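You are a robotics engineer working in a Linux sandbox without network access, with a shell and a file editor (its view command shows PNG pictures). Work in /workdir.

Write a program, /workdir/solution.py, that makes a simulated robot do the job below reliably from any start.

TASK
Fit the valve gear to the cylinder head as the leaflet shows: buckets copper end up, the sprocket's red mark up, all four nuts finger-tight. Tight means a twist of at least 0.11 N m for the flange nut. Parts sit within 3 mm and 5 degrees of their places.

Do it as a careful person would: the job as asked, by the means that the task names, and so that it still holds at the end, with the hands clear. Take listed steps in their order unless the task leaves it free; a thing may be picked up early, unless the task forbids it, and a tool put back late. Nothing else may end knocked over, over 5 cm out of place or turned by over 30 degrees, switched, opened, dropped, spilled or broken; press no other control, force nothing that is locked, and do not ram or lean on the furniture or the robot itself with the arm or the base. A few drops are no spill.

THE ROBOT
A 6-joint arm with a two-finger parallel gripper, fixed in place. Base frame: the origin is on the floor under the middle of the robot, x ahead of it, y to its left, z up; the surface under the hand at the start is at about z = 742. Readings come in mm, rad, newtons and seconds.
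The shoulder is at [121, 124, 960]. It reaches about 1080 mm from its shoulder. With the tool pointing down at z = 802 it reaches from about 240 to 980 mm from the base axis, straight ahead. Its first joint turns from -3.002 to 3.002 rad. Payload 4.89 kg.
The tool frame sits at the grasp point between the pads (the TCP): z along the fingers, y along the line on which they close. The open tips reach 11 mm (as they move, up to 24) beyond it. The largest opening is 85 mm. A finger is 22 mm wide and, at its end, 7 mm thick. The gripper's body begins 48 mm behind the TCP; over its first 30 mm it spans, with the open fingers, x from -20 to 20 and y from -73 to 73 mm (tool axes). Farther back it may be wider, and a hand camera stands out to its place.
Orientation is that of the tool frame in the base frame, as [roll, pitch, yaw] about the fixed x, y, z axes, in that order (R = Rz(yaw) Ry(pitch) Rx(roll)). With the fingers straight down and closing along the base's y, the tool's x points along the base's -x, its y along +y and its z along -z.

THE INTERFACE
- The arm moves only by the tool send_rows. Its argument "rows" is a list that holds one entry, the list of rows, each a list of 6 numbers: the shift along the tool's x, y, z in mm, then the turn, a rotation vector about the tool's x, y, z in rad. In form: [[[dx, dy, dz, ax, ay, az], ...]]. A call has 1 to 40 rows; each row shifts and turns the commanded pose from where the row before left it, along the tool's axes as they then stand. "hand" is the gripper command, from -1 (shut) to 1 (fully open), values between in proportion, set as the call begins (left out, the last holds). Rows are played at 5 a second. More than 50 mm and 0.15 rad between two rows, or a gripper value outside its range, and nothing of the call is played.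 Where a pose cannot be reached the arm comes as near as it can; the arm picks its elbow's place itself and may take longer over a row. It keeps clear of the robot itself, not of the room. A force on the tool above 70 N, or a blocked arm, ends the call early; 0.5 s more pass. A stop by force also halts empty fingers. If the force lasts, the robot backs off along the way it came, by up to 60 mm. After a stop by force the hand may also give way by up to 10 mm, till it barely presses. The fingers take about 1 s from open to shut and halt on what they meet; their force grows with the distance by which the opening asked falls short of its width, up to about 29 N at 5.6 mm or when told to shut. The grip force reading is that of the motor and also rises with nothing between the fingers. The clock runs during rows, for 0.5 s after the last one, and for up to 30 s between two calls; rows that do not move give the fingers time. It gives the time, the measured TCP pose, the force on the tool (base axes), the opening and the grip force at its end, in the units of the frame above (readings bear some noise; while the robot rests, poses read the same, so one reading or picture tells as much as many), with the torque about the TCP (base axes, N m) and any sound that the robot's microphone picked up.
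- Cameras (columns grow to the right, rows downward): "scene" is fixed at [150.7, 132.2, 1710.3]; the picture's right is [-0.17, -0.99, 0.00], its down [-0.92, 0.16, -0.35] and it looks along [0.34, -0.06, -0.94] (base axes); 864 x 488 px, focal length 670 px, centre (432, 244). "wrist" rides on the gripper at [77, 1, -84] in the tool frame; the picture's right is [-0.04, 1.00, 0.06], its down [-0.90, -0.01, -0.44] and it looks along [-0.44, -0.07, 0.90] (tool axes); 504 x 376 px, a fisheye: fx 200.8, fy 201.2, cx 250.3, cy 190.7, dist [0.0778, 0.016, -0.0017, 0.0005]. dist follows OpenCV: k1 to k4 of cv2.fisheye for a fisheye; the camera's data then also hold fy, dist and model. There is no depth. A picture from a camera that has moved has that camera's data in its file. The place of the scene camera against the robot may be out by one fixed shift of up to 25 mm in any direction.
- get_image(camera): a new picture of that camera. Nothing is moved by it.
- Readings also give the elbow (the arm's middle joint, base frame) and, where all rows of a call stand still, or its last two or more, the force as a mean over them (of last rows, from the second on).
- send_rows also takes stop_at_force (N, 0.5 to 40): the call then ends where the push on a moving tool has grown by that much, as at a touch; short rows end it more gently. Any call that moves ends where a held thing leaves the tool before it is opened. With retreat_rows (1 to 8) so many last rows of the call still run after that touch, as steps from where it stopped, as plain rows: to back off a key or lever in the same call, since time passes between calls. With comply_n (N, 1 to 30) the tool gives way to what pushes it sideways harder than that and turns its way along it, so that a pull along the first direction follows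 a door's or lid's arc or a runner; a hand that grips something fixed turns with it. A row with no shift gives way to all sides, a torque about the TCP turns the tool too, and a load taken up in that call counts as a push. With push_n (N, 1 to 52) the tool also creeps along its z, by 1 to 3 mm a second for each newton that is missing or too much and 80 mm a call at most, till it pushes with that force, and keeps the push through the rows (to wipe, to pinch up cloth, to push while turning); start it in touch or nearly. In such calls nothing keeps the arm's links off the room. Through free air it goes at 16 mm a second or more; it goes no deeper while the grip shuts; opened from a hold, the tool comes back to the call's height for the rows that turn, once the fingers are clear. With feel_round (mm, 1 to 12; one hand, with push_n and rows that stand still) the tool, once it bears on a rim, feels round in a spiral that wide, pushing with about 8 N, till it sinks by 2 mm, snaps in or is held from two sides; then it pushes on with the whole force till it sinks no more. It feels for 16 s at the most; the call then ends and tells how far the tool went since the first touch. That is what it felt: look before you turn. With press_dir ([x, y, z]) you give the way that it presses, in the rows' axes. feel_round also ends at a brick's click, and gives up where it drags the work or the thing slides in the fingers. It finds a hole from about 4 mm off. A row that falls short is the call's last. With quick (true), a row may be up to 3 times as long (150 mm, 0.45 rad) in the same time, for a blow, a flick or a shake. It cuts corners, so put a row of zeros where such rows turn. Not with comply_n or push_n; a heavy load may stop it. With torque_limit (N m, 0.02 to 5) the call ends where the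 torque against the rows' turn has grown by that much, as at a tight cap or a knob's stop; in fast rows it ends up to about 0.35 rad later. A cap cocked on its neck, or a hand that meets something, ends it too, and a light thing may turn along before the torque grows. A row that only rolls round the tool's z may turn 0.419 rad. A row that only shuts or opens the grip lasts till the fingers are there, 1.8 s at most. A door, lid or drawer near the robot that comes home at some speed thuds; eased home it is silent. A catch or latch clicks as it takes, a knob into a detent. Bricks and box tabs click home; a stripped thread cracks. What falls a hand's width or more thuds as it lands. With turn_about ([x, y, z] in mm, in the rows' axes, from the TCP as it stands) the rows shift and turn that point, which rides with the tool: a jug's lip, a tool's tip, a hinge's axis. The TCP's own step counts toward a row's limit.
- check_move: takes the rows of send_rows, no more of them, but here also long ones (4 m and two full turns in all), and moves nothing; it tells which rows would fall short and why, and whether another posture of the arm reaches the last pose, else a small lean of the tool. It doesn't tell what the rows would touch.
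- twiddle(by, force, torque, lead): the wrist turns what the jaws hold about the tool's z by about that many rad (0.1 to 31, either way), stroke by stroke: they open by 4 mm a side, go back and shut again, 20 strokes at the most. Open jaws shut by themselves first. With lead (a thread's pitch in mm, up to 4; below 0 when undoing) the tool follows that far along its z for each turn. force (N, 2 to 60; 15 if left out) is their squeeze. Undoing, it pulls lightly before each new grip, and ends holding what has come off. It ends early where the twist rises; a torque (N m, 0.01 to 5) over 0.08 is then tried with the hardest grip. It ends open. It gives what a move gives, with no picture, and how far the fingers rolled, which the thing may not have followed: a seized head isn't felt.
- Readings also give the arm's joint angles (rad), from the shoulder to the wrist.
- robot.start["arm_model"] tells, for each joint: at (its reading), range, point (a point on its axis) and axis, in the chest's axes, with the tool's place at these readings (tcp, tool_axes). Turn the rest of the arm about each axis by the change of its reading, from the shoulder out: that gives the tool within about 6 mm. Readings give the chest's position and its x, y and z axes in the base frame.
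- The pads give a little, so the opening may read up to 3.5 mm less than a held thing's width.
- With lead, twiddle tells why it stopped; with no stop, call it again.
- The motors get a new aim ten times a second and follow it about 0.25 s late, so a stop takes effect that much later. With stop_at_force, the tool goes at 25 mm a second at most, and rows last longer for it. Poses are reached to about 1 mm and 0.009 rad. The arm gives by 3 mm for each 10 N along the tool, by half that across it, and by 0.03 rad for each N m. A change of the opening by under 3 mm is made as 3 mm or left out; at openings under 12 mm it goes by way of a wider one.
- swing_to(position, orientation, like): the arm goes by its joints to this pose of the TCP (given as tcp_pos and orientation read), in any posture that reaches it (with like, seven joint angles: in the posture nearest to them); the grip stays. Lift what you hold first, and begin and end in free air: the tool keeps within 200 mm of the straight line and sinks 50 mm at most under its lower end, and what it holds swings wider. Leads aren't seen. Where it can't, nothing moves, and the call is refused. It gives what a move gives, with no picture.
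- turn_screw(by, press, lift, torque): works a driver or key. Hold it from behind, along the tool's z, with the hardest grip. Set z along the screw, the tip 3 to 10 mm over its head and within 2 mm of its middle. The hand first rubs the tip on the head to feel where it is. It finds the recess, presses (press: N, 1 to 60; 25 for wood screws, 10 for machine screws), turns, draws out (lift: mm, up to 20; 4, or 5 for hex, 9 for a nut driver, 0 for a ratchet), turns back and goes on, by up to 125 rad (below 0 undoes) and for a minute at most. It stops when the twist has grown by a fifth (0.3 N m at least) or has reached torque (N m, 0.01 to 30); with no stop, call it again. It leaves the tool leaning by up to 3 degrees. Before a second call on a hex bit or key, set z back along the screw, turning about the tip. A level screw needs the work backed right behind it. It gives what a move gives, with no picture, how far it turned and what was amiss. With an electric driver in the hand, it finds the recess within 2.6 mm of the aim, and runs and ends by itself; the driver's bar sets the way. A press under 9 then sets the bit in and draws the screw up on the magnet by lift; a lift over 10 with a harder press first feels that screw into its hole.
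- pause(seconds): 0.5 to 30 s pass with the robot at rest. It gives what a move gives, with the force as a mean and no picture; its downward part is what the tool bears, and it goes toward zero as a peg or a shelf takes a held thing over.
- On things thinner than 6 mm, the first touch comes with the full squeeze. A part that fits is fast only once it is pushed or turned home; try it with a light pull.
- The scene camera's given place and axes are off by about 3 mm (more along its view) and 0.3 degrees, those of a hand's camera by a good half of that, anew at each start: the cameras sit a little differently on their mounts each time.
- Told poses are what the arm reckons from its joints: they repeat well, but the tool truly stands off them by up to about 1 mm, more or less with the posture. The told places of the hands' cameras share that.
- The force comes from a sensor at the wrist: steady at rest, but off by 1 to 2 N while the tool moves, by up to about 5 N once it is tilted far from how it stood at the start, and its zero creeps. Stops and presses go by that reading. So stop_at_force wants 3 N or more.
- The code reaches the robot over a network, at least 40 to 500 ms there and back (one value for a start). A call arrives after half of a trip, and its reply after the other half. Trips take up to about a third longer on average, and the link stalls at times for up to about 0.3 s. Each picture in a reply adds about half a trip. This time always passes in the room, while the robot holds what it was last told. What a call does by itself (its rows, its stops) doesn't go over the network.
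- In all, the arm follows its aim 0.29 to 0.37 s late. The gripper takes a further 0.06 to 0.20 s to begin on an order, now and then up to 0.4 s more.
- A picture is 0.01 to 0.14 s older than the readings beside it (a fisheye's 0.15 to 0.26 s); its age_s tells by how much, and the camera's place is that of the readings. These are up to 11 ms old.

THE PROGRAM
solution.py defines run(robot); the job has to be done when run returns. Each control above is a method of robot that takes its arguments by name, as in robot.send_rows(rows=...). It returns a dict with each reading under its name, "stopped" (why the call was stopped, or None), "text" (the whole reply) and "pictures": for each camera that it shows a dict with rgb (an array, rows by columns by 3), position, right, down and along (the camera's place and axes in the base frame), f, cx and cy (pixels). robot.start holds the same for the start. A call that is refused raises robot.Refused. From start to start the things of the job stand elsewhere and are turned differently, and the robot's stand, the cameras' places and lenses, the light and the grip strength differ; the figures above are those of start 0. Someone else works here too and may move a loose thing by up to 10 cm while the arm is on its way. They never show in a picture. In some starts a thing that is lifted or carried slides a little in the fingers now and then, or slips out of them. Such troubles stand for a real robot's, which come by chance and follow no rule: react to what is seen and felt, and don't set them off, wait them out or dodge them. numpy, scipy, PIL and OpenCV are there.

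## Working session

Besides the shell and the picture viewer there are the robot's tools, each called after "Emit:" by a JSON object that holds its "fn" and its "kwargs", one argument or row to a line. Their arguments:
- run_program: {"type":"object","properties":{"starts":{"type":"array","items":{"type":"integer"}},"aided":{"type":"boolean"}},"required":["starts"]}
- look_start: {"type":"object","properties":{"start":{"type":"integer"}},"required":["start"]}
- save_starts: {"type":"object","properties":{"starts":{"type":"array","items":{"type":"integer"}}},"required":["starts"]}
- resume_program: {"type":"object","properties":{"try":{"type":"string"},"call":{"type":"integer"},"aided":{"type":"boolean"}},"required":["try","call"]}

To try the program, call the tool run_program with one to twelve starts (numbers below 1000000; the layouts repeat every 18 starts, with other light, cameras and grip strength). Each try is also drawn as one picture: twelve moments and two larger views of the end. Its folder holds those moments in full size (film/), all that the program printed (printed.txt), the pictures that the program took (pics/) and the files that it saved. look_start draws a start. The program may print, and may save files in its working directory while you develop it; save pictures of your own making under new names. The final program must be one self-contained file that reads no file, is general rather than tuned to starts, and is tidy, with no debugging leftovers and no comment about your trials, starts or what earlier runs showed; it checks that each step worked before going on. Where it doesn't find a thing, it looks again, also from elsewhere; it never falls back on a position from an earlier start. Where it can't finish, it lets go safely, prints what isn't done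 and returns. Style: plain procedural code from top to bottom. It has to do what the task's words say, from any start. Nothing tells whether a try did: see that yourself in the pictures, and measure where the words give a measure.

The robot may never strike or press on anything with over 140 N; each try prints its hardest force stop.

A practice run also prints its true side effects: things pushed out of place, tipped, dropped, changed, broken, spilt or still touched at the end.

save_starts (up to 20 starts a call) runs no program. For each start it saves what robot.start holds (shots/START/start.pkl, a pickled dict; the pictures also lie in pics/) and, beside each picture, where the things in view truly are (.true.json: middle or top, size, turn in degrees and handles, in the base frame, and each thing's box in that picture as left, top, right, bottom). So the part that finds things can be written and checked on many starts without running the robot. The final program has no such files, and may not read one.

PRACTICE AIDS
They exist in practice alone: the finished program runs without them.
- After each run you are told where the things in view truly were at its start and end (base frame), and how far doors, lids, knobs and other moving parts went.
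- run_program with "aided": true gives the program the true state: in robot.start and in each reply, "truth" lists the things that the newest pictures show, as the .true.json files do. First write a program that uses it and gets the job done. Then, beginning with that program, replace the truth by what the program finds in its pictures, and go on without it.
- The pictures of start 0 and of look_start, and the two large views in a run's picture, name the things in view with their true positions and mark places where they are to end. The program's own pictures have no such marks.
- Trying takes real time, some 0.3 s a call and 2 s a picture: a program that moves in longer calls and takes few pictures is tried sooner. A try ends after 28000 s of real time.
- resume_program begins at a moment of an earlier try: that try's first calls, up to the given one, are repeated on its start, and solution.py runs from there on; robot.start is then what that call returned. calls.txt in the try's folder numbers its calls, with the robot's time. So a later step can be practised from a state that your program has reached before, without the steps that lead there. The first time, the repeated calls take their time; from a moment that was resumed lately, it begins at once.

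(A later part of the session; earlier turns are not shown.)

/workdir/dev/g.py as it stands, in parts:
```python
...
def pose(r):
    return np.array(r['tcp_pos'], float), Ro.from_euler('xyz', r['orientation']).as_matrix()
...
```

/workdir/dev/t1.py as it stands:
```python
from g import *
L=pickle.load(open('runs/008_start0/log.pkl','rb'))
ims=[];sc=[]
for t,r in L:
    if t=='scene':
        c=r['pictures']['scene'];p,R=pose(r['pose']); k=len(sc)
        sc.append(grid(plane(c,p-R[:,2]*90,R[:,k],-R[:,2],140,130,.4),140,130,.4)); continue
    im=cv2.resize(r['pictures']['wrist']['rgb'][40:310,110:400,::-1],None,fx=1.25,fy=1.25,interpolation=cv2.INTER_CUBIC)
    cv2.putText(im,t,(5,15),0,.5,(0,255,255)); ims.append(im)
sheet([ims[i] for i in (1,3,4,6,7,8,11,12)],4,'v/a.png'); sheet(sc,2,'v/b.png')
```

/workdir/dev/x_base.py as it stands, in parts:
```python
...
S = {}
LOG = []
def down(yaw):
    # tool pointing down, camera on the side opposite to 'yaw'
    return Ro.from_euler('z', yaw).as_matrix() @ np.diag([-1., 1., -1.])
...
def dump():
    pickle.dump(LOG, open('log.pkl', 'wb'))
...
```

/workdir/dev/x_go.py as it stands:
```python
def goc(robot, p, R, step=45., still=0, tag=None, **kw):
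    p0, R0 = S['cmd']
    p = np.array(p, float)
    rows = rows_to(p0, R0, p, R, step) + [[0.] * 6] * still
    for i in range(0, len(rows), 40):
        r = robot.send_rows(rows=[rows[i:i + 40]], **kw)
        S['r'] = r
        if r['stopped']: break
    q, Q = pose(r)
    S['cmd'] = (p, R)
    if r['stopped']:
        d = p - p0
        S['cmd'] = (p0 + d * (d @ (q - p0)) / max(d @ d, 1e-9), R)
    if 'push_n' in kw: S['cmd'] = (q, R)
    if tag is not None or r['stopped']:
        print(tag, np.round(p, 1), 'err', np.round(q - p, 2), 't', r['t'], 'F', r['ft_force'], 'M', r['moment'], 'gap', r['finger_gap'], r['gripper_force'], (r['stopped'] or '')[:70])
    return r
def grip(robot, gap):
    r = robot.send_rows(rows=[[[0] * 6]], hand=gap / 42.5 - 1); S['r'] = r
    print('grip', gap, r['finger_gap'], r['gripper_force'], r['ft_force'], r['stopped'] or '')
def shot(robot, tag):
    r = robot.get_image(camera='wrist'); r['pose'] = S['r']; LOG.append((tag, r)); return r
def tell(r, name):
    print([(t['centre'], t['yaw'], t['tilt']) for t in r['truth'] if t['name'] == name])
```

View /workdir/v/a.png

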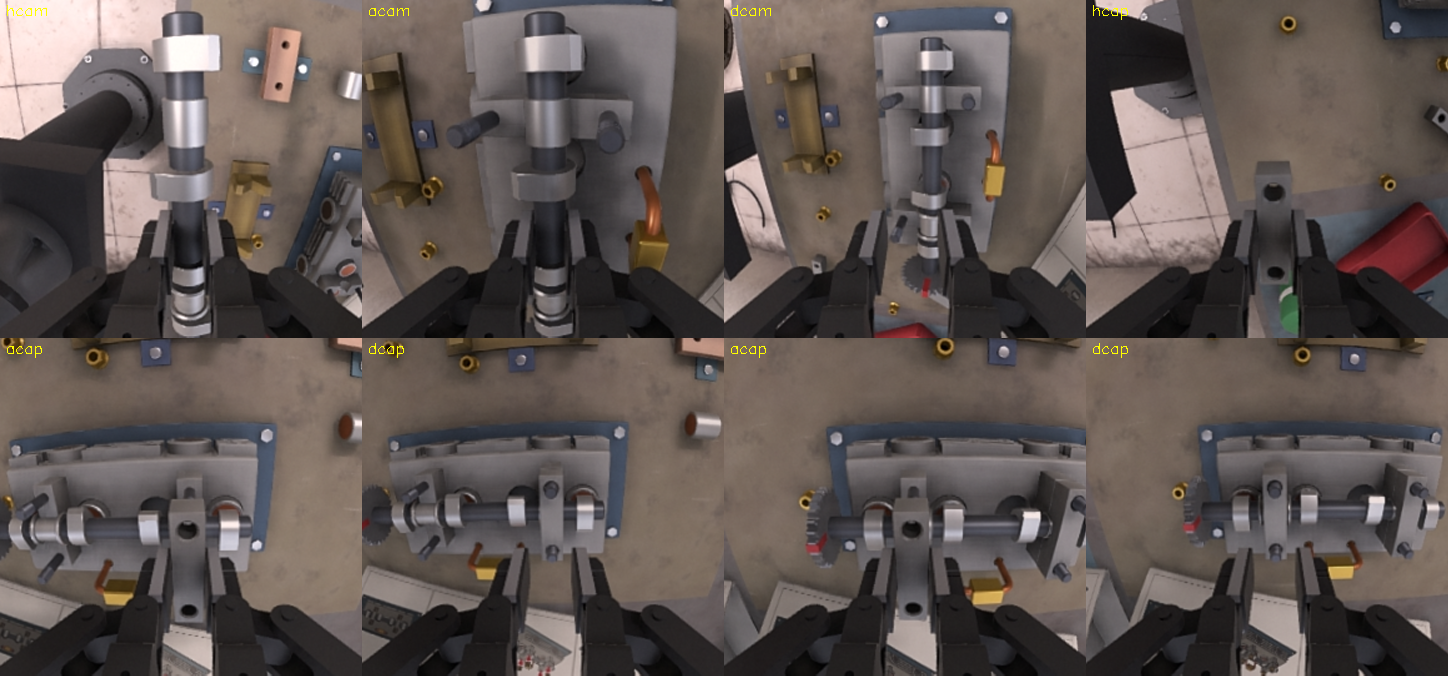

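View /workdir/v/b.png

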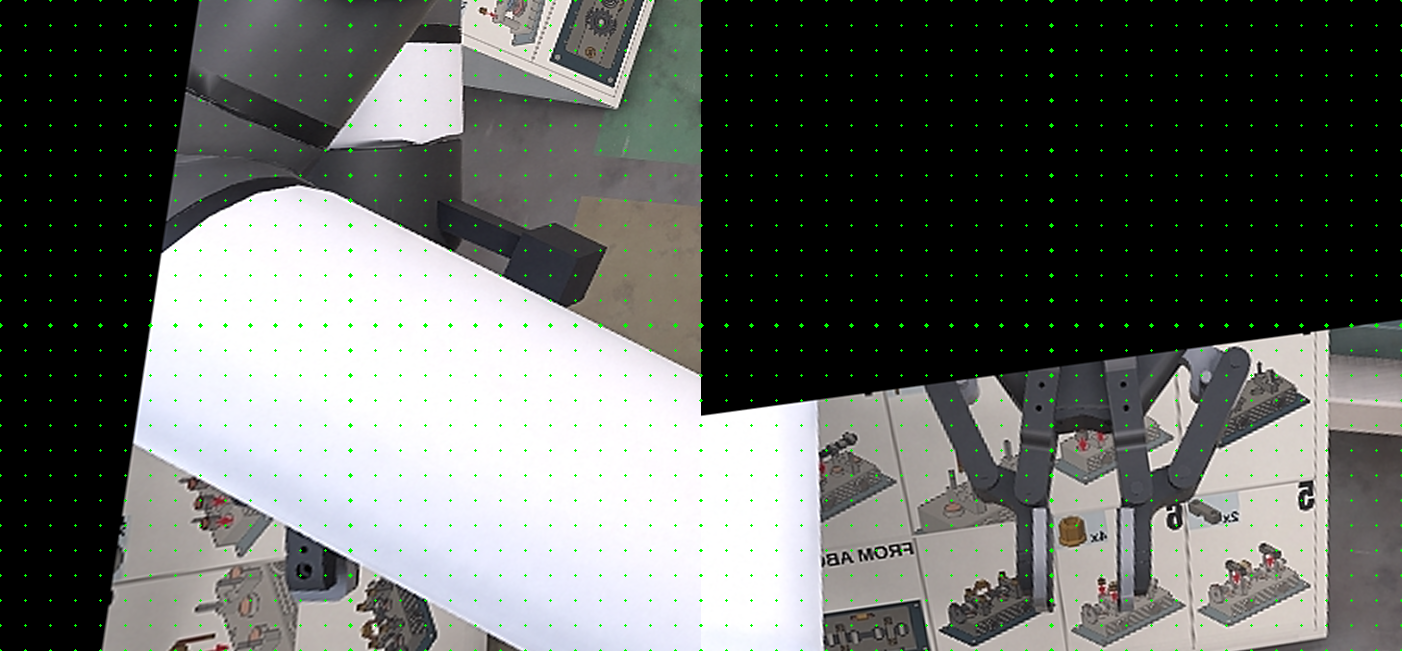

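```bash
cd /workdir
cat > dev/x5.py <<'EOF'
def run(robot):
    S['r'] = robot.start
    S['cmd'] = pose(robot.start)
    LOG.append(('start', robot.start))
    tr = robot.start['truth']
    pipe = [t for t in tr if t['name'] == 'oil pipe'][0]
    hy = np.radians(pipe['yaw']); H = Ro.from_euler('z', hy).as_matrix()
    O = np.array(pipe['centre']) + H @ [205.4, 146, 19]; T = O[2] - 52
    R0 = down(hy + np.pi / 2)
    def view(xyz, dy, tag, tilt=0, roll=0, **kw):
        R = down(hy + np.pi / 2 + dy) @ Ro.from_rotvec([roll, tilt, 0]).as_matrix()
        p = O + H @ xyz - R @ [80, 0, -83]
        r = goc(robot, p, R, still=1, **kw)
        if any('out of reach' in k for k in r):
            print('short', tag, xyz, dy); S['cmd'] = pose(r)
        shot(robot, tag)
    p = S['cmd'][0]
    goc(robot, [p[0], p[1], 1100], S['cmd'][1])
    q = O + H @ [0, -30, 0]
    goc(robot, [q[0], q[1], 1100], R0)
    view([0, -60, 290], 0, 'over')
    view([0, -10, 175], 0, 'head')
    view([-20, 0, 175], -1.57, 'head')
    view([-90, 0, 150], -1.57, 'head', tilt=-.3)
    view([20, 0, 175], 1.57, 'head')
    view([90, 0, 150], 1.57, 'head', tilt=-.3)
    for x, y in ((290, -150), (290, 0), (40, 20), (-210, 10), (-210, -150), (40, -160)):
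        view([x, y, 240], 0, 'survey')
    seen = {}
    for t in tr:
        n = t['name']; seen[n] = seen.get(n, 0) + 1
        if n in ('tappet bucket', 'flange nut', 'bearing cap', 'oil pipe', 'camshaft') and seen[n] == 1:
            c = H.T @ (np.array(t['centre']) - O)
            view([c[0], c[1], 175], 0, 'A ' + n, hand=0)
            far = abs(c[0]) > 200 or c[1] < -110
            view([c[0], c[1] - (80 if n != 'camshaft' else 0), 130 if far else 175], 0, 'B ' + n)
            p = S['cmd'][0]
            goc(robot, [p[0], p[1], O[2] + 95], R0)
    dump()
EOF
cat dev/x_base.py dev/x_go.py dev/x5.py > solution.py
```

```text
(no output)
```

Emit:
{"fn": "run_program", "kwargs": {
  "starts": [2,3,5,6,8,9,10,11,12,13,14,16],
  "aided": true
}}

```text
start 2: the program ran to its end; ended at 72 s after 51 calls; force stops 0; side effects: none; picture: runs/009_start2/film.png
truly, at the start (base frame, mm): tappet bucket middle [485.0, -223.0, 748.0], turned 45.0 degrees; tappet bucket middle [399.0, -334.0, 748.0], turned -99.0 degrees; tappet bucket middle [628.0, -433.0, 748.0], turned -95.0 degrees; tappet bucket middle [514.0, -376.0, 748.0], turned -119.0 degrees; camshaft middle [180.0, -456.0, 753.0], turned 57.0 degrees; bearing cap middle [450.0, -617.0, 743.0], turned 147.0 degrees; bearing cap middle [139.0, -600.0, 743.0], turned 104.0 degrees; oil pipe middle [439.0, -274.0, 767.0], turned -142.0 degrees; flange nut middle [140.0, -654.0, 741.0], turned -75.0 degrees; flange nut middle [165.0, -689.0, 741.0], turned 116.0 degrees; flange nut middle [249.0, -595.0, 741.0], turned 0.0 degrees; flange nut middle [265.0, -687.0, 741.0], turned -104.0 degrees
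truly, at the end (base frame, mm): tappet bucket middle [485.0, -223.0, 748.0], turned 45.0 degrees; tappet bucket middle [399.0, -334.0, 748.0], turned -99.0 degrees; tappet bucket middle [628.0, -433.0, 748.0], turned -95.0 degrees; tappet bucket middle [514.0, -376.0, 748.0], turned -119.0 degrees; camshaft middle [180.0, -456.0, 753.0], turned 57.0 degrees; bearing cap middle [450.0, -617.0, 743.0], turned 147.0 degrees; bearing cap middle [139.0, -600.0, 743.0], turned 104.0 degrees; oil pipe middle [439.0, -274.0, 767.0], turned -142.0 degrees; flange nut middle [140.0, -654.0, 741.0], turned -75.0 degrees; flange nut middle [165.0, -689.0, 741.0], turned 116.0 degrees; flange nut middle [249.0, -595.0, 741.0], turned 0.0 degrees; scrap tray middle [92.0, -740.0, 749.0], turned -141.0 degrees; filter cover middle [-56.0, -707.0, 769.0], turned -117.0 degrees; sealing collar middle [-151.0, -795.0, 739.0], turned -87.0 degrees; filter leaflet middle [115.0, -1039.0, 867.0], turned -131.0 degrees; valve gear leaflet middle [546.0, -735.0, 867.0], turned -132.0 degrees

start 3: the program ran to its end; ended at 61 s after 51 calls; force stops 0; side effects: none; picture: runs/009_start3/film.png
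truly, at the start (base frame, mm): tappet bucket middle [466.0, -115.0, 745.0], turned -116.0 degrees; tappet bucket middle [351.0, -239.0, 745.0], turned -73.0 degrees; tappet bucket middle [568.0, -366.0, 745.0], turned 44.0 degrees; tappet bucket middle [520.0, -319.0, 745.0], turned 145.0 degrees; camshaft middle [192.0, -294.0, 754.0], turned -154.0 degrees; bearing cap middle [236.0, -490.0, 741.0], turned -119.0 degrees; bearing cap middle [167.0, -596.0, 741.0], turned -3.0 degrees; oil pipe middle [414.0, -165.0, 765.0], turned -138.0 degrees; flange nut middle [257.0, -388.0, 739.0], turned 82.0 degrees; flange nut middle [395.0, -496.0, 739.0], turned 151.0 degrees; flange nut middle [85.0, -488.0, 739.0], turned -157.0 degrees; flange nut middle [270.0, -603.0, 739.0], turned -172.0 degrees; valve gear leaflet middle [495.0, -618.0, 865.0], turned -143.0 degrees
truly, at the end (base frame, mm): tappet bucket middle [466.0, -115.0, 745.0], turned -116.0 degrees; tappet bucket middle [351.0, -239.0, 745.0], turned -73.0 degrees; tappet bucket middle [568.0, -366.0, 745.0], turned 44.0 degrees; tappet bucket middle [520.0, -319.0, 745.0], turned 145.0 degrees; camshaft middle [192.0, -294.0, 754.0], turned -154.0 degrees; bearing cap middle [236.0, -490.0, 741.0], turned -119.0 degrees; bearing cap middle [167.0, -596.0, 741.0], turned -3.0 degrees; oil pipe middle [414.0, -165.0, 765.0], turned -138.0 degrees; flange nut middle [257.0, -388.0, 739.0], turned 82.0 degrees; flange nut middle [395.0, -496.0, 739.0], turned 151.0 degrees; flange nut middle [85.0, -488.0, 739.0], turned -157.0 degrees; flange nut middle [270.0, -603.0, 739.0], turned -172.0 degrees; valve gear leaflet middle [495.0, -618.0, 865.0], turned -143.0 degrees; scrap tray middle [66.0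, -704.0, 747.0], turned -128.0 degrees; large yellow gear middle [615.0, -164.0, 739.0], turned -113.0 degrees

start 5: the program ran to its end; ended at 62 s after 51 calls; force stops 0; side effects: none; picture: runs/009_start5/film.png
truly, at the start (base frame, mm): tappet bucket middle [637.0, -282.0, 750.0], turned -50.0 degrees; tappet bucket middle [407.0, -423.0, 750.0], turned 19.0 degrees; tappet bucket middle [766.0, -258.0, 750.0], turned 178.0 degrees; tappet bucket middle [677.0, -448.0, 750.0], turned 156.0 degrees; camshaft middle [410.0, -324.0, 771.0], turned -128.0 degrees; bearing cap middle [363.0, -547.0, 746.0], turned 38.0 degrees; bearing cap middle [555.0, -569.0, 746.0], turned 27.0 degrees; oil pipe middle [537.0, -181.0, 770.0], turned -128.0 degrees; flange nut middle [330.0, -500.0, 744.0], turned 89.0 degrees; flange nut middle [405.0, -522.0, 744.0], turned -49.0 degrees; flange nut middle [495.0, -298.0, 744.0], turned -121.0 degrees; flange nut middle [316.0, -420.0, 744.0], turned -61.0 degrees; large red gear middle [631.0, -38.0, 744.0], turned -88.0 degrees; large yellow gear middle [734.0, -171.0, 744.0], turned -118.0 degrees; chain sprocket middle [765.0, -85.0, 744.0], turned 178.0 degrees; pillar nut middle [815.0, -190.0, 744.0], turned 173.0 degrees
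truly, at the end (base frame, mm): tappet bucket middle [637.0, -282.0, 750.0], turned -50.0 degrees; tappet bucket middle [407.0, -423.0, 750.0], turned 19.0 degrees; tappet bucket middle [766.0, -258.0, 750.0], turned 178.0 degrees; tappet bucket middle [677.0, -448.0, 750.0], turned 156.0 degrees; camshaft middle [410.0, -324.0, 771.0], turned -128.0 degrees; bearing cap middle [363.0, -547.0, 746.0], turned 38.0 degrees; bearing cap middle [555.0, -569.0, 746.0], turned 27.0 degrees; oil pipe middle [537.0, -181.0, 770.0], turned -128.0 degrees; flange nut middle [330.0, -500.0, 744.0], turned 89.0 degrees; flange nut middle [405.0, -522.0, 744.0], turned -49.0 degrees; flange nut middle [495.0, -298.0, 744.0], turned -121.0 degrees; flange nut middle [316.0, -420.0, 744.0], turned -61.0 degrees; scrap tray middle [293.0, -693.0, 752.0], turned -151.0 degrees; filter cover middle [116.0, -651.0, 772.0], turned -87.0 degrees; sealing collar middle [100.0, -793.0, 741.0], turned -161.0 degrees; valve gear leaflet middle [729.0, -618.0, 870.0], turned -121.0 degrees

start 6: the program ran to its end; ended at 56 s after 51 calls; force stops 0; side effects: none; picture: runs/009_start6/film.png
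truly, at the start (base frame, mm): tappet bucket middle [78.0, 602.0, 759.0], turned -82.0 degrees; tappet bucket middle [144.0, 412.0, 759.0], turned 90.0 degrees; tappet bucket middle [162.0, 668.0, 759.0], turned -119.0 degrees; tappet bucket middle [64.0, 555.0, 759.0], turned 76.0 degrees; camshaft middle [137.0, 348.0, 780.0], turned -42.0 degrees; bearing cap middle [258.0, 229.0, 754.0], turned 37.0 degrees; bearing cap middle [383.0, 212.0, 754.0], turned -104.0 degrees; oil pipe middle [1.0, 483.0, 778.0], turned -42.0 degrees; flange nut middle [259.0, 146.0, 752.0], turned -78.0 degrees; flange nut middle [234.0, 359.0, 752.0], turned 56.0 degrees; flange nut middle [350.0, 519.0, 752.0], turned 81.0 degrees; flange nut middle [403.0, 352.0, 752.0], turned -36.0 degrees; valve gear leaflet middle [466.0, 587.0, 878.0], turned -44.0 degrees; scrap tray middle [499.0, 258.0, 760.0], turned 18.0 degrees; filter cover middle [474.0, 75.0, 780.0], turned -12.0 degrees; filter leaflet middle [832.0, 227.0, 878.0], turned -77.0 degrees
truly, at the end (base frame, mm): tappet bucket middle [78.0, 602.0, 759.0], turned -82.0 degrees; tappet bucket middle [144.0, 412.0, 759.0], turned 90.0 degrees; tappet bucket middle [162.0, 668.0, 759.0], turned -119.0 degrees; tappet bucket middle [64.0, 555.0, 759.0], turned 76.0 degrees; camshaft middle [137.0, 348.0, 780.0], turned -42.0 degrees; bearing cap middle [258.0, 229.0, 754.0], turned 37.0 degrees; bearing cap middle [383.0, 212.0, 754.0], turned -104.0 degrees; oil pipe middle [1.0, 483.0, 778.0], turned -42.0 degrees; flange nut middle [259.0, 146.0, 752.0], turned -78.0 degrees; flange nut middle [234.0, 359.0, 752.0], turned 56.0 degrees; flange nut middle [350.0, 519.0, 752.0], turned 81.0 degrees; flange nut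 middle [403.0, 352.0, 752.0], turned -36.0 degrees; filter cover middle [474.0, 75.0, 780.0], turned -12.0 degrees; scrap tray middle [499.0, 258.0, 760.0], turned 18.0 degrees; sealing collar middle [516.0, -56.0, 750.0], turned -77.0 degrees

start 8: the program ran to its end; ended at 60 s after 51 calls; force stops 0; side effects: none; picture: runs/009_start8/film.png
truly, at the start (base frame, mm): tappet bucket middle [481.0, -309.0, 746.0], turned 110.0 degrees; tappet bucket middle [359.0, -381.0, 746.0], turned -173.0 degrees; tappet bucket middle [627.0, -275.0, 746.0], turned 31.0 degrees; tappet bucket middle [568.0, -369.0, 746.0], turned -82.0 degrees; camshaft middle [299.0, -338.0, 766.0], turned -130.0 degrees; bearing cap middle [107.0, -591.0, 741.0], turned -106.0 degrees; bearing cap middle [237.0, -546.0, 741.0], turned -136.0 degrees; oil pipe middle [430.0, -198.0, 765.0], turned -130.0 degrees; flange nut middle [253.0, -484.0, 739.0], turned -19.0 degrees; flange nut middle [120.0, -508.0, 739.0], turned -126.0 degrees; flange nut middle [274.0, -676.0, 739.0], turned -133.0 degrees; flange nut middle [402.0, -588.0, 739.0], turned -100.0 degrees; filter cover middle [7.0, -729.0, 767.0], turned -113.0 degrees
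truly, at the end (base frame, mm): tappet bucket middle [481.0, -309.0, 746.0], turned 110.0 degrees; tappet bucket middle [359.0, -381.0, 746.0], turned -173.0 degrees; tappet bucket middle [627.0, -275.0, 746.0], turned 31.0 degrees; tappet bucket middle [568.0, -369.0, 746.0], turned -82.0 degrees; camshaft middle [299.0, -338.0, 766.0], turned -130.0 degrees; bearing cap middle [107.0, -591.0, 741.0], turned -106.0 degrees; bearing cap middle [237.0, -546.0, 741.0], turned -136.0 degrees; oil pipe middle [430.0, -198.0, 765.0], turned -130.0 degrees; flange nut middle [253.0, -484.0, 739.0], turned -19.0 degrees; flange nut middle [120.0, -508.0, 739.0], turned -126.0 degrees; flange nut middle [274.0, -676.0, 739.0], turned -133.0 degrees; flange nut middle [402.0, -588.0, 739.0], turned -100.0 degrees; scrap tray middle [166.0, -767.0, 747.0], turned -103.0 degrees; filter cover middle [7.0, -729.0, 767.0], turned -113.0 degrees; valve gear leaflet middle [617.0, -606.0, 865.0], turned -128.0 degrees

start 9: the program ran to its end; ended at 71 s after 51 calls; force stops 0; side effects: none; picture: runs/009_start9/film.png
truly, at the start (base frame, mm): tappet bucket middle [523.0, -122.0, 753.0], turned -168.0 degrees; tappet bucket middle [426.0, -183.0, 753.0], turned -56.0 degrees; tappet bucket middle [745.0, -129.0, 753.0], turned 76.0 degrees; tappet bucket middle [663.0, -231.0, 753.0], turned -164.0 degrees; camshaft middle [363.0, -156.0, 773.0], turned -131.0 degrees; bearing cap middle [331.0, -410.0, 748.0], turned -150.0 degrees; bearing cap middle [222.0, -307.0, 748.0], turned -35.0 degrees; oil pipe middle [497.0, -20.0, 772.0], turned -131.0 degrees; flange nut middle [549.0, -327.0, 746.0], turned 43.0 degrees; flange nut middle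 [320.0, -457.0, 746.0], turned 155.0 degrees; flange nut middle [165.0, -448.0, 746.0], turned 85.0 degrees; flange nut middle [404.0, -404.0, 746.0], turned -71.0 degrees; filter cover middle [16.0, -502.0, 774.0], turned -121.0 degrees; scrap tray middle [263.0, -549.0, 754.0], turned -124.0 degrees
truly, at the end (base frame, mm): tappet bucket middle [523.0, -122.0, 753.0], turned -168.0 degrees; tappet bucket middle [426.0, -183.0, 753.0], turned -56.0 degrees; tappet bucket middle [745.0, -129.0, 753.0], turned 76.0 degrees; tappet bucket middle [663.0, -231.0, 753.0], turned -164.0 degrees; camshaft middle [363.0, -156.0, 773.0], turned -131.0 degrees; bearing cap middle [331.0, -410.0, 748.0], turned -150.0 degrees; bearing cap middle [222.0, -307.0, 748.0], turned -35.0 degrees; oil pipe middle [497.0, -20.0, 772.0], turned -131.0 degrees; flange nut middle [549.0, -327.0, 746.0], turned 43.0 degrees; flange nut middle [320.0, -457.0, 746.0], turned 155.0 degrees; flange nut middle [404.0, -404.0, 746.0], turned -71.0 degrees; valve gear leaflet middle [702.0, -409.0, 872.0], turned -124.0 degrees; large yellow gear middle [642.0, 10.0, 746.0], turned -109.0 degrees; scrap tray middle [263.0, -549.0, 754.0], turned -124.0 degrees; pillar nut middle [755.0, -23.0, 746.0], turned -126.0 degrees; pillar nut middle [802.0, 0.0, 746.0], turned -145.0 degrees

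start 10: the program ran to its end; ended at 56 s after 51 calls; force stops 0; side effects: none; picture: runs/009_start10/film.png
truly, at the start (base frame, mm): tappet bucket middle [550.0, -77.0, 750.0], turned 127.0 degrees; tappet bucket middle [605.0, -201.0, 750.0], turned -147.0 degrees; tappet bucket middle [691.0, -190.0, 750.0], turned -83.0 degrees; tappet bucket middle [505.0, -197.0, 750.0], turned -28.0 degrees; camshaft middle [447.0, -86.0, 756.0], turned 45.0 degrees; bearing cap middle [364.0, -515.0, 746.0], turned -55.0 degrees; bearing cap middle [251.0, -445.0, 746.0], turned 29.0 degrees; oil pipe middle [486.0, -121.0, 770.0], turned -133.0 degrees; flange nut middle [259.0, -343.0, 744.0], turned -45.0 degrees; flange nut middle [142.0, -481.0, 744.0], turned -144.0 degrees; flange nut middle [345.0, -378.0, 744.0], turned -37.0 degrees; flange nut middle [197.0, -375.0, 744.0], turned -99.0 degrees; valve gear leaflet middle [614.0, -520.0, 870.0], turned -141.0 degrees; scrap tray middle [209.0, -619.0, 752.0], turned -148.0 degrees
truly, at the end (base frame, mm): tappet bucket middle [550.0, -77.0, 750.0], turned 127.0 degrees; tappet bucket middle [605.0, -201.0, 750.0], turned -147.0 degrees; tappet bucket middle [691.0, -190.0, 750.0], turned -83.0 degrees; tappet bucket middle [505.0, -197.0, 750.0], turned -28.0 degrees; camshaft middle [447.0, -86.0, 756.0], turned 45.0 degrees; bearing cap middle [364.0, -515.0, 746.0], turned -55.0 degrees; bearing cap middle [251.0, -445.0, 746.0], turned 29.0 degrees; oil pipe middle [486.0, -121.0, 770.0], turned -133.0 degrees; flange nut middle [259.0, -343.0, 744.0], turned -45.0 degrees; flange nut middle [142.0, -481.0, 744.0], turned -144.0 degrees; flange nut middle [345.0,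 -378.0, 744.0], turned -37.0 degrees; flange nut middle [197.0, -375.0, 744.0], turned -99.0 degrees; scrap tray middle [209.0, -619.0, 752.0], turned -148.0 degrees; filter cover middle [25.0, -581.0, 772.0], turned -117.0 degrees; valve gear leaflet middle [614.0, -520.0, 870.0], turned -141.0 degrees

start 11: the program ran to its end; ended at 61 s after 51 calls; force stops 0; side effects: none; picture: runs/009_start11/film.png
truly, at the start (base frame, mm): tappet bucket middle [439.0, -268.0, 752.0], turned -42.0 degrees; tappet bucket middle [351.0, -309.0, 752.0], turned 3.0 degrees; tappet bucket middle [631.0, -483.0, 752.0], turned 34.0 degrees; tappet bucket middle [540.0, -329.0, 752.0], turned 49.0 degrees; camshaft middle [263.0, -432.0, 757.0], turned -120.0 degrees; bearing cap middle [367.0, -686.0, 747.0], turned -94.0 degrees; bearing cap middle [243.0, -623.0, 747.0], turned -11.0 degrees; oil pipe middle [505.0, -258.0, 771.0], turned -137.0 degrees; flange nut middle [318.0, -569.0, 745.0], turned -12.0 degrees; flange nut middle [382.0, -444.0, 745.0], turned -172.0 degrees; flange nut middle [542.0, -368.0, 745.0], turned -52.0 degrees; flange nut middle [302.0, -691.0, 745.0], turned 173.0 degrees; large red gear middle [649.0, -165.0, 745.0], turned -147.0 degrees; large blue gear middle [748.0, -99.0, 745.0], turned -113.0 degrees; chain sprocket middle [753.0, -190.0, 746.0], turned -138.0 degrees; large yellow gear middle [688.0, -283.0, 745.0], turned -152.0 degrees
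truly, at the end (base frame, mm): tappet bucket middle [439.0, -268.0, 752.0], turned -42.0 degrees; tappet bucket middle [351.0, -309.0, 752.0], turned 3.0 degrees; tappet bucket middle [631.0, -483.0, 752.0], turned 34.0 degrees; tappet bucket middle [540.0, -329.0, 752.0], turned 49.0 degrees; camshaft middle [263.0, -432.0, 757.0], turned -120.0 degrees; bearing cap middle [367.0, -686.0, 747.0], turned -94.0 degrees; bearing cap middle [243.0, -623.0, 747.0], turned -11.0 degrees; oil pipe middle [505.0, -258.0, 771.0], turned -137.0 degrees; flange nut middle [318.0, -569.0, 745.0], turned -12.0 degrees; flange nut middle [382.0, -444.0, 745.0], turned -172.0 degrees; flange nut middle [542.0, -368.0, 745.0], turned -52.0 degrees; flange nut middle [302.0, -691.0, 745.0], turned 173.0 degrees; scrap tray middle [142.0, -752.0, 753.0], turned -177.0 degrees; valve gear leaflet middle [578.0, -744.0, 871.0], turned -137.0 degrees; filter cover middle [7.0, -736.0, 773.0], turned -100.0 degrees

start 12: the program ran to its end; ended at 71 s after 51 calls; force stops 0; side effects: none; picture: runs/009_start12/film.png
truly, at the start (base frame, mm): tappet bucket middle [603.0, -232.0, 763.0], turned -165.0 degrees; tappet bucket middle [211.0, -470.0, 763.0], turned 125.0 degrees; tappet bucket middle [523.0, -273.0, 763.0], turned -145.0 degrees; tappet bucket middle [375.0, -372.0, 763.0], turned -39.0 degrees; camshaft middle [647.0, -355.0, 768.0], turned -145.0 degrees; bearing cap middle [487.0, -502.0, 758.0], turned 113.0 degrees; bearing cap middle [327.0, -769.0, 758.0], turned 101.0 degrees; oil pipe middle [474.0, -214.0, 782.0], turned -139.0 degrees; flange nut middle [326.0, -417.0, 756.0], turned -126.0 degrees; flange nut middle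 [432.0, -553.0, 756.0], turned 23.0 degrees; flange nut middle [294.0, -528.0, 756.0], turned 133.0 degrees; flange nut middle [373.0, -600.0, 756.0], turned 55.0 degrees; scrap tray middle [100.0, -654.0, 764.0], turned -117.0 degrees
truly, at the end (base frame, mm): tappet bucket middle [603.0, -232.0, 763.0], turned -165.0 degrees; tappet bucket middle [211.0, -470.0, 763.0], turned 125.0 degrees; tappet bucket middle [523.0, -273.0, 763.0], turned -145.0 degrees; tappet bucket middle [375.0, -372.0, 763.0], turned -39.0 degrees; camshaft middle [647.0, -355.0, 768.0], turned -145.0 degrees; bearing cap middle [487.0, -502.0, 758.0], turned 113.0 degrees; bearing cap middle [327.0, -769.0, 758.0], turned 101.0 degrees; oil pipe middle [474.0, -214.0, 782.0], turned -139.0 degrees; flange nut middle [326.0, -417.0, 756.0], turned -126.0 degrees; flange nut middle [294.0, -528.0, 756.0], turned 133.0 degrees; flange nut middle [373.0, -600.0, 756.0], turned 55.0 degrees; scrap tray middle [100.0, -654.0, 764.0], turned -117.0 degrees; valve gear leaflet middle [639.0, -617.0, 882.0], turned -143.0 degrees; large yellow gear middle [652.0, -160.0, 756.0], turned -167.0 degrees; filter cover middle [-54.0, -626.0, 784.0], turned -138.0 degrees

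start 13: the program ran to its end; ended at 60 s after 51 calls; force stops 0; side effects: none; picture: runs/009_start13/film.png
truly, at the start (base frame, mm): tappet bucket middle [574.0, -297.0, 752.0], turned -60.0 degrees; tappet bucket middle [483.0, -174.0, 752.0], turned 161.0 degrees; tappet bucket middle [554.0, -350.0, 752.0], turned 67.0 degrees; tappet bucket middle [437.0, -201.0, 752.0], turned -153.0 degrees; camshaft middle [314.0, -246.0, 773.0], turned -134.0 degrees; bearing cap middle [262.0, -434.0, 748.0], turned -76.0 degrees; bearing cap middle [347.0, -300.0, 748.0], turned 138.0 degrees; oil pipe middle [453.0, -114.0, 772.0], turned -134.0 degrees; flange nut middle [185.0, -432.0, 746.0], turned -86.0 degrees; flange nut middle [250.0, -394.0, 746.0], turned 150.0 degrees; flange nut middle [202.0, -390.0, 746.0], turned 154.0 degrees; flange nut middle [295.0, -605.0, 746.0], turned -59.0 degrees; large yellow gear middle [559.0, -40.0, 746.0], turned -153.0 degrees; chain sprocket middle [690.0, -45.0, 746.0], turned -134.0 degrees; pillar nut middle [711.0, -147.0, 746.0], turned -130.0 degrees; large red gear middle [563.0, 64.0, 746.0], turned -143.0 degrees
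truly, at the end (base frame, mm): tappet bucket middle [574.0, -297.0, 752.0], turned -60.0 degrees; tappet bucket middle [483.0, -174.0, 752.0], turned 161.0 degrees; tappet bucket middle [554.0, -350.0, 752.0], turned 67.0 degrees; tappet bucket middle [437.0, -201.0, 752.0], turned -153.0 degrees; camshaft middle [314.0, -246.0, 773.0], turned -134.0 degrees; bearing cap middle [262.0, -434.0, 748.0], turned -76.0 degrees; bearing cap middle [347.0, -300.0, 748.0], turned 138.0 degrees; oil pipe middle [453.0, -114.0, 772.0], turned -134.0 degrees; flange nut middle [185.0, -432.0, 746.0], turned -86.0 degrees; flange nut middle [250.0, -394.0, 746.0], turned 150.0 degrees; flange nut middle [202.0, -390.0, 746.0], turned 154.0 degrees; flange nut middle [295.0, -605.0, 746.0], turned -59.0 degrees; scrap tray middle [178.0, -654.0, 754.0], turned -177.0 degrees; filter cover middle [36.0, -621.0, 774.0], turned -139.0 degrees; valve gear leaflet middle [562.0, -592.0, 872.0], turned -125.0 degrees; sealing collar middle [-93.0, -693.0, 743.0], turned -176.0 degrees

start 14: the program ran to its end; ended at 80 s after 51 calls; force stops 0; side effects: none; picture: runs/009_start14/film.png
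truly, at the start (base frame, mm): tappet bucket middle [466.0, -191.0, 757.0], turned -120.0 degrees; tappet bucket middle [223.0, -539.0, 757.0], turned 115.0 degrees; tappet bucket middle [528.0, -286.0, 757.0], turned -162.0 degrees; tappet bucket middle [452.0, -467.0, 757.0], turned -132.0 degrees; camshaft middle [211.0, -308.0, 763.0], turned 49.0 degrees; bearing cap middle [342.0, -588.0, 753.0], turned -10.0 degrees; bearing cap middle [189.0, -506.0, 753.0], turned -36.0 degrees; oil pipe middle [401.0, -201.0, 777.0], turned -136.0 degrees; flange nut middle [46.0, -513.0, 751.0], turned -60.0 degrees; flange nut middle [124.0, -423.0, 751.0], turned -145.0 degrees; flange nut middle [175.0, -593.0, 751.0], turned 52.0 degrees; flange nut middle [82.0, -483.0, 751.0], turned -115.0 degrees; filter cover middle [-98.0, -627.0, 779.0], turned -126.0 degrees; scrap tray middle [40.0, -718.0, 759.0], turned -121.0 degrees
truly, at the end (base frame, mm): tappet bucket middle [466.0, -191.0, 757.0], turned -120.0 degrees; tappet bucket middle [223.0, -539.0, 757.0], turned 115.0 degrees; tappet bucket middle [528.0, -286.0, 757.0], turned -162.0 degrees; tappet bucket middle [452.0, -467.0, 757.0], turned -132.0 degrees; camshaft middle [211.0, -308.0, 763.0], turned 49.0 degrees; bearing cap middle [342.0, -588.0, 753.0], turned -10.0 degrees; bearing cap middle [189.0, -506.0, 753.0], turned -36.0 degrees; oil pipe middle [401.0, -201.0, 777.0], turned -136.0 degrees; flange nut middle [46.0, -513.0, 751.0], turned -60.0 degrees; flange nut middle [124.0, -423.0, 751.0], turned -145.0 degrees; flange nut middle [175.0, -593.0, 751.0], turned 52.0 degrees; flange nut middle [82.0, -483.0, 751.0], turned -115.0 degrees; filter cover middle [-98.0, -627.0, 779.0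], turned -126.0 degrees; scrap tray middle [40.0, -718.0, 759.0], turned -121.0 degrees; sealing collar middle [-138.0, -733.0, 748.0], turned -132.0 degrees; clogged cartridge middle [-229.0, -736.0, 774.0], turned 164.0 degrees

start 16: the program ran to its end; ended at 68 s after 51 calls; force stops 0; side effects: none; picture: runs/009_start16/film.png
truly, at the start (base frame, mm): tappet bucket middle [614.0, -199.0, 747.0], turned -65.0 degrees; tappet bucket middle [435.0, -152.0, 747.0], turned 46.0 degrees; tappet bucket middle [567.0, -56.0, 747.0], turned -53.0 degrees; tappet bucket middle [557.0, -225.0, 747.0], turned -171.0 degrees; camshaft middle [262.0, -222.0, 753.0], turned 35.0 degrees; bearing cap middle [301.0, -484.0, 743.0], turned 49.0 degrees; bearing cap middle [415.0, -643.0, 743.0], turned -170.0 degrees; oil pipe middle [473.0, -93.0, 767.0], turned -131.0 degrees; flange nut middle [441.0, -238.0, 741.0], turned -74.0 degrees; flange nut middle [526.0, -379.0, 741.0], turned 119.0 degrees; flange nut middle [337.0, -436.0, 741.0], turned -66.0 degrees; flange nut middle [234.0, -451.0, 741.0], turned -159.0 degrees; large yellow gear middle [627.0, -91.0, 741.0], turned -79.0 degrees; large red gear middle [562.0, 43.0, 741.0], turned -130.0 degrees; pillar nut middle [731.0, -103.0, 741.0], turned -74.0 degrees; chain sprocket middle [709.0, -2.0, 741.0], turned -179.0 degrees
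truly, at the end (base frame, mm): tappet bucket middle [614.0, -199.0, 747.0], turned -65.0 degrees; tappet bucket middle [435.0, -152.0, 747.0], turned 46.0 degrees; tappet bucket middle [567.0, -56.0, 747.0], turned -53.0 degrees; tappet bucket middle [557.0, -225.0, 747.0], turned -171.0 degrees; camshaft middle [262.0, -222.0, 753.0], turned 35.0 degrees; bearing cap middle [301.0, -484.0, 743.0], turned 49.0 degrees; bearing cap middle [415.0, -643.0, 743.0], turned -170.0 degrees; oil pipe middle [473.0, -93.0, 767.0], turned -131.0 degrees; flange nut middle [441.0, -238.0, 741.0], turned -74.0 degrees; flange nut middle [526.0, -379.0, 741.0], turned 119.0 degrees; flange nut middle [337.0, -436.0, 741.0], turned -66.0 degrees; flange nut middle [234.0, -451.0, 741.0], turned -159.0 degrees; large yellow gear middle [627.0, -91.0, 741.0], turned -79.0 degrees; valve gear leaflet middle [626.0, -486.0, 867.0], turned -131.0 degrees; large red gear middle [562.0, 43.0, 741.0], turned -130.0 degrees; pillar nut middle [731.0, -103.0, 741.0], turned -74.0 degrees
```

```bash
cd /workdir && ls -la . dev runs && nproc && free -g
```

```text
.:
total 44
drwxr-xr-x  8 agent agent 4096 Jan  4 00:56 .
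drwxr-xr-x 22 root  root  4096 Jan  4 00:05 ..
drwxr-xr-x  2 agent agent 4096 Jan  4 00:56 dev
drwxr-xr-x  2 agent agent 4096 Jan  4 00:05 pics
drwxr-xr-x 21 agent agent 4096 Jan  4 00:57 runs
drwxr-xr-x 20 agent agent 4096 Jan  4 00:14 shots
-rw-r--r--  1 agent agent 4547 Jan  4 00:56 solution.py
drwxr-xr-x  3 agent agent 4096 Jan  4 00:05 start0
drwxr-xr-x  2 agent agent 4096 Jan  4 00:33 v

dev:
total 68
drwxr-xr-x 2 agent agent 4096 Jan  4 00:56 .
drwxr-xr-x 8 agent agent 4096 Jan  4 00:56 ..
-rw-r--r-- 1 agent agent  176 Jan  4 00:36 cal0.npy
-rw-r--r-- 1 agent agent 4860 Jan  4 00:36 g.py
-rw-r--r-- 1 agent agent  534 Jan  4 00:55 t1.py
-rw-r--r-- 1 agent agent 3690 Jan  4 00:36 t2.py
-rw-r--r-- 1 agent agent 1070 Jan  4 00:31 x1.py
-rw-r--r-- 1 agent agent 2940 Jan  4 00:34 x2.py
-rw-r--r-- 1 agent agent 3662 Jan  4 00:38 x3.py
-rw-r--r-- 1 agent agent 4461 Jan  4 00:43 x4.py
-rw-r--r-- 1 agent agent 3770 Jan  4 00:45 x4b.py
-rw-r--r-- 1 agent agent 2836 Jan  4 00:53 x4c.py
-rw-r--r-- 1 agent agent 1767 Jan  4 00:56 x5.py
-rw-r--r-- 1 agent agent 1629 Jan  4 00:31 x_base.py
-rw-r--r-- 1 agent agent 1151 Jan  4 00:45 x_go.py

runs:
total 84
drwxr-xr-x 21 agent agent 4096 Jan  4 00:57 .
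drwxr-xr-x  8 agent agent 4096 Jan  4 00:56 ..
drwxr-xr-x  3 agent agent 4096 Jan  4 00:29 002_start8
drwxr-xr-x  4 agent agent 4096 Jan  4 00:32 003_start0
drwxr-xr-x  4 agent agent 4096 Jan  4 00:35 004_start0
drwxr-xr-x  4 agent agent 4096 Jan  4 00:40 005_start0
drwxr-xr-x  4 agent agent 4096 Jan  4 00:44 006_start0
drwxr-xr-x  4 agent agent 4096 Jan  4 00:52 007_start0
drwxr-xr-x  4 agent agent 4096 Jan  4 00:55 008_start0
drwxr-xr-x  4 agent agent 4096 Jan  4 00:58 009_start10
drwxr-xr-x  4 agent agent 4096 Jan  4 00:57 009_start11
drwxr-xr-x  4 agent agent 4096 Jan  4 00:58 009_start12
drwxr-xr-x  4 agent agent 4096 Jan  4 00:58 009_start13
drwxr-xr-x  4 agent agent 4096 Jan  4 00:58 009_start14
drwxr-xr-x  4 agent agent 4096 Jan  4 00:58 009_start16
drwxr-xr-x  4 agent agent 4096 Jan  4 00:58 009_start2
drwxr-xr-x  4 agent agent 4096 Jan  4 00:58 009_start3
drwxr-xr-x  4 agent agent 4096 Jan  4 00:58 009_start5
drwxr-xr-x  4 agent agent 4096 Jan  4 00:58 009_start6
drwxr-xr-x  4 agent agent 4096 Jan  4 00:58 009_start8
drwxr-xr-x  4 agent agent 4096 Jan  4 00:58 009_start9
2
               total        used        free      shared  buff/cache   available
Mem:               3           0           3           0           0           3
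Swap:              0           0           0
```

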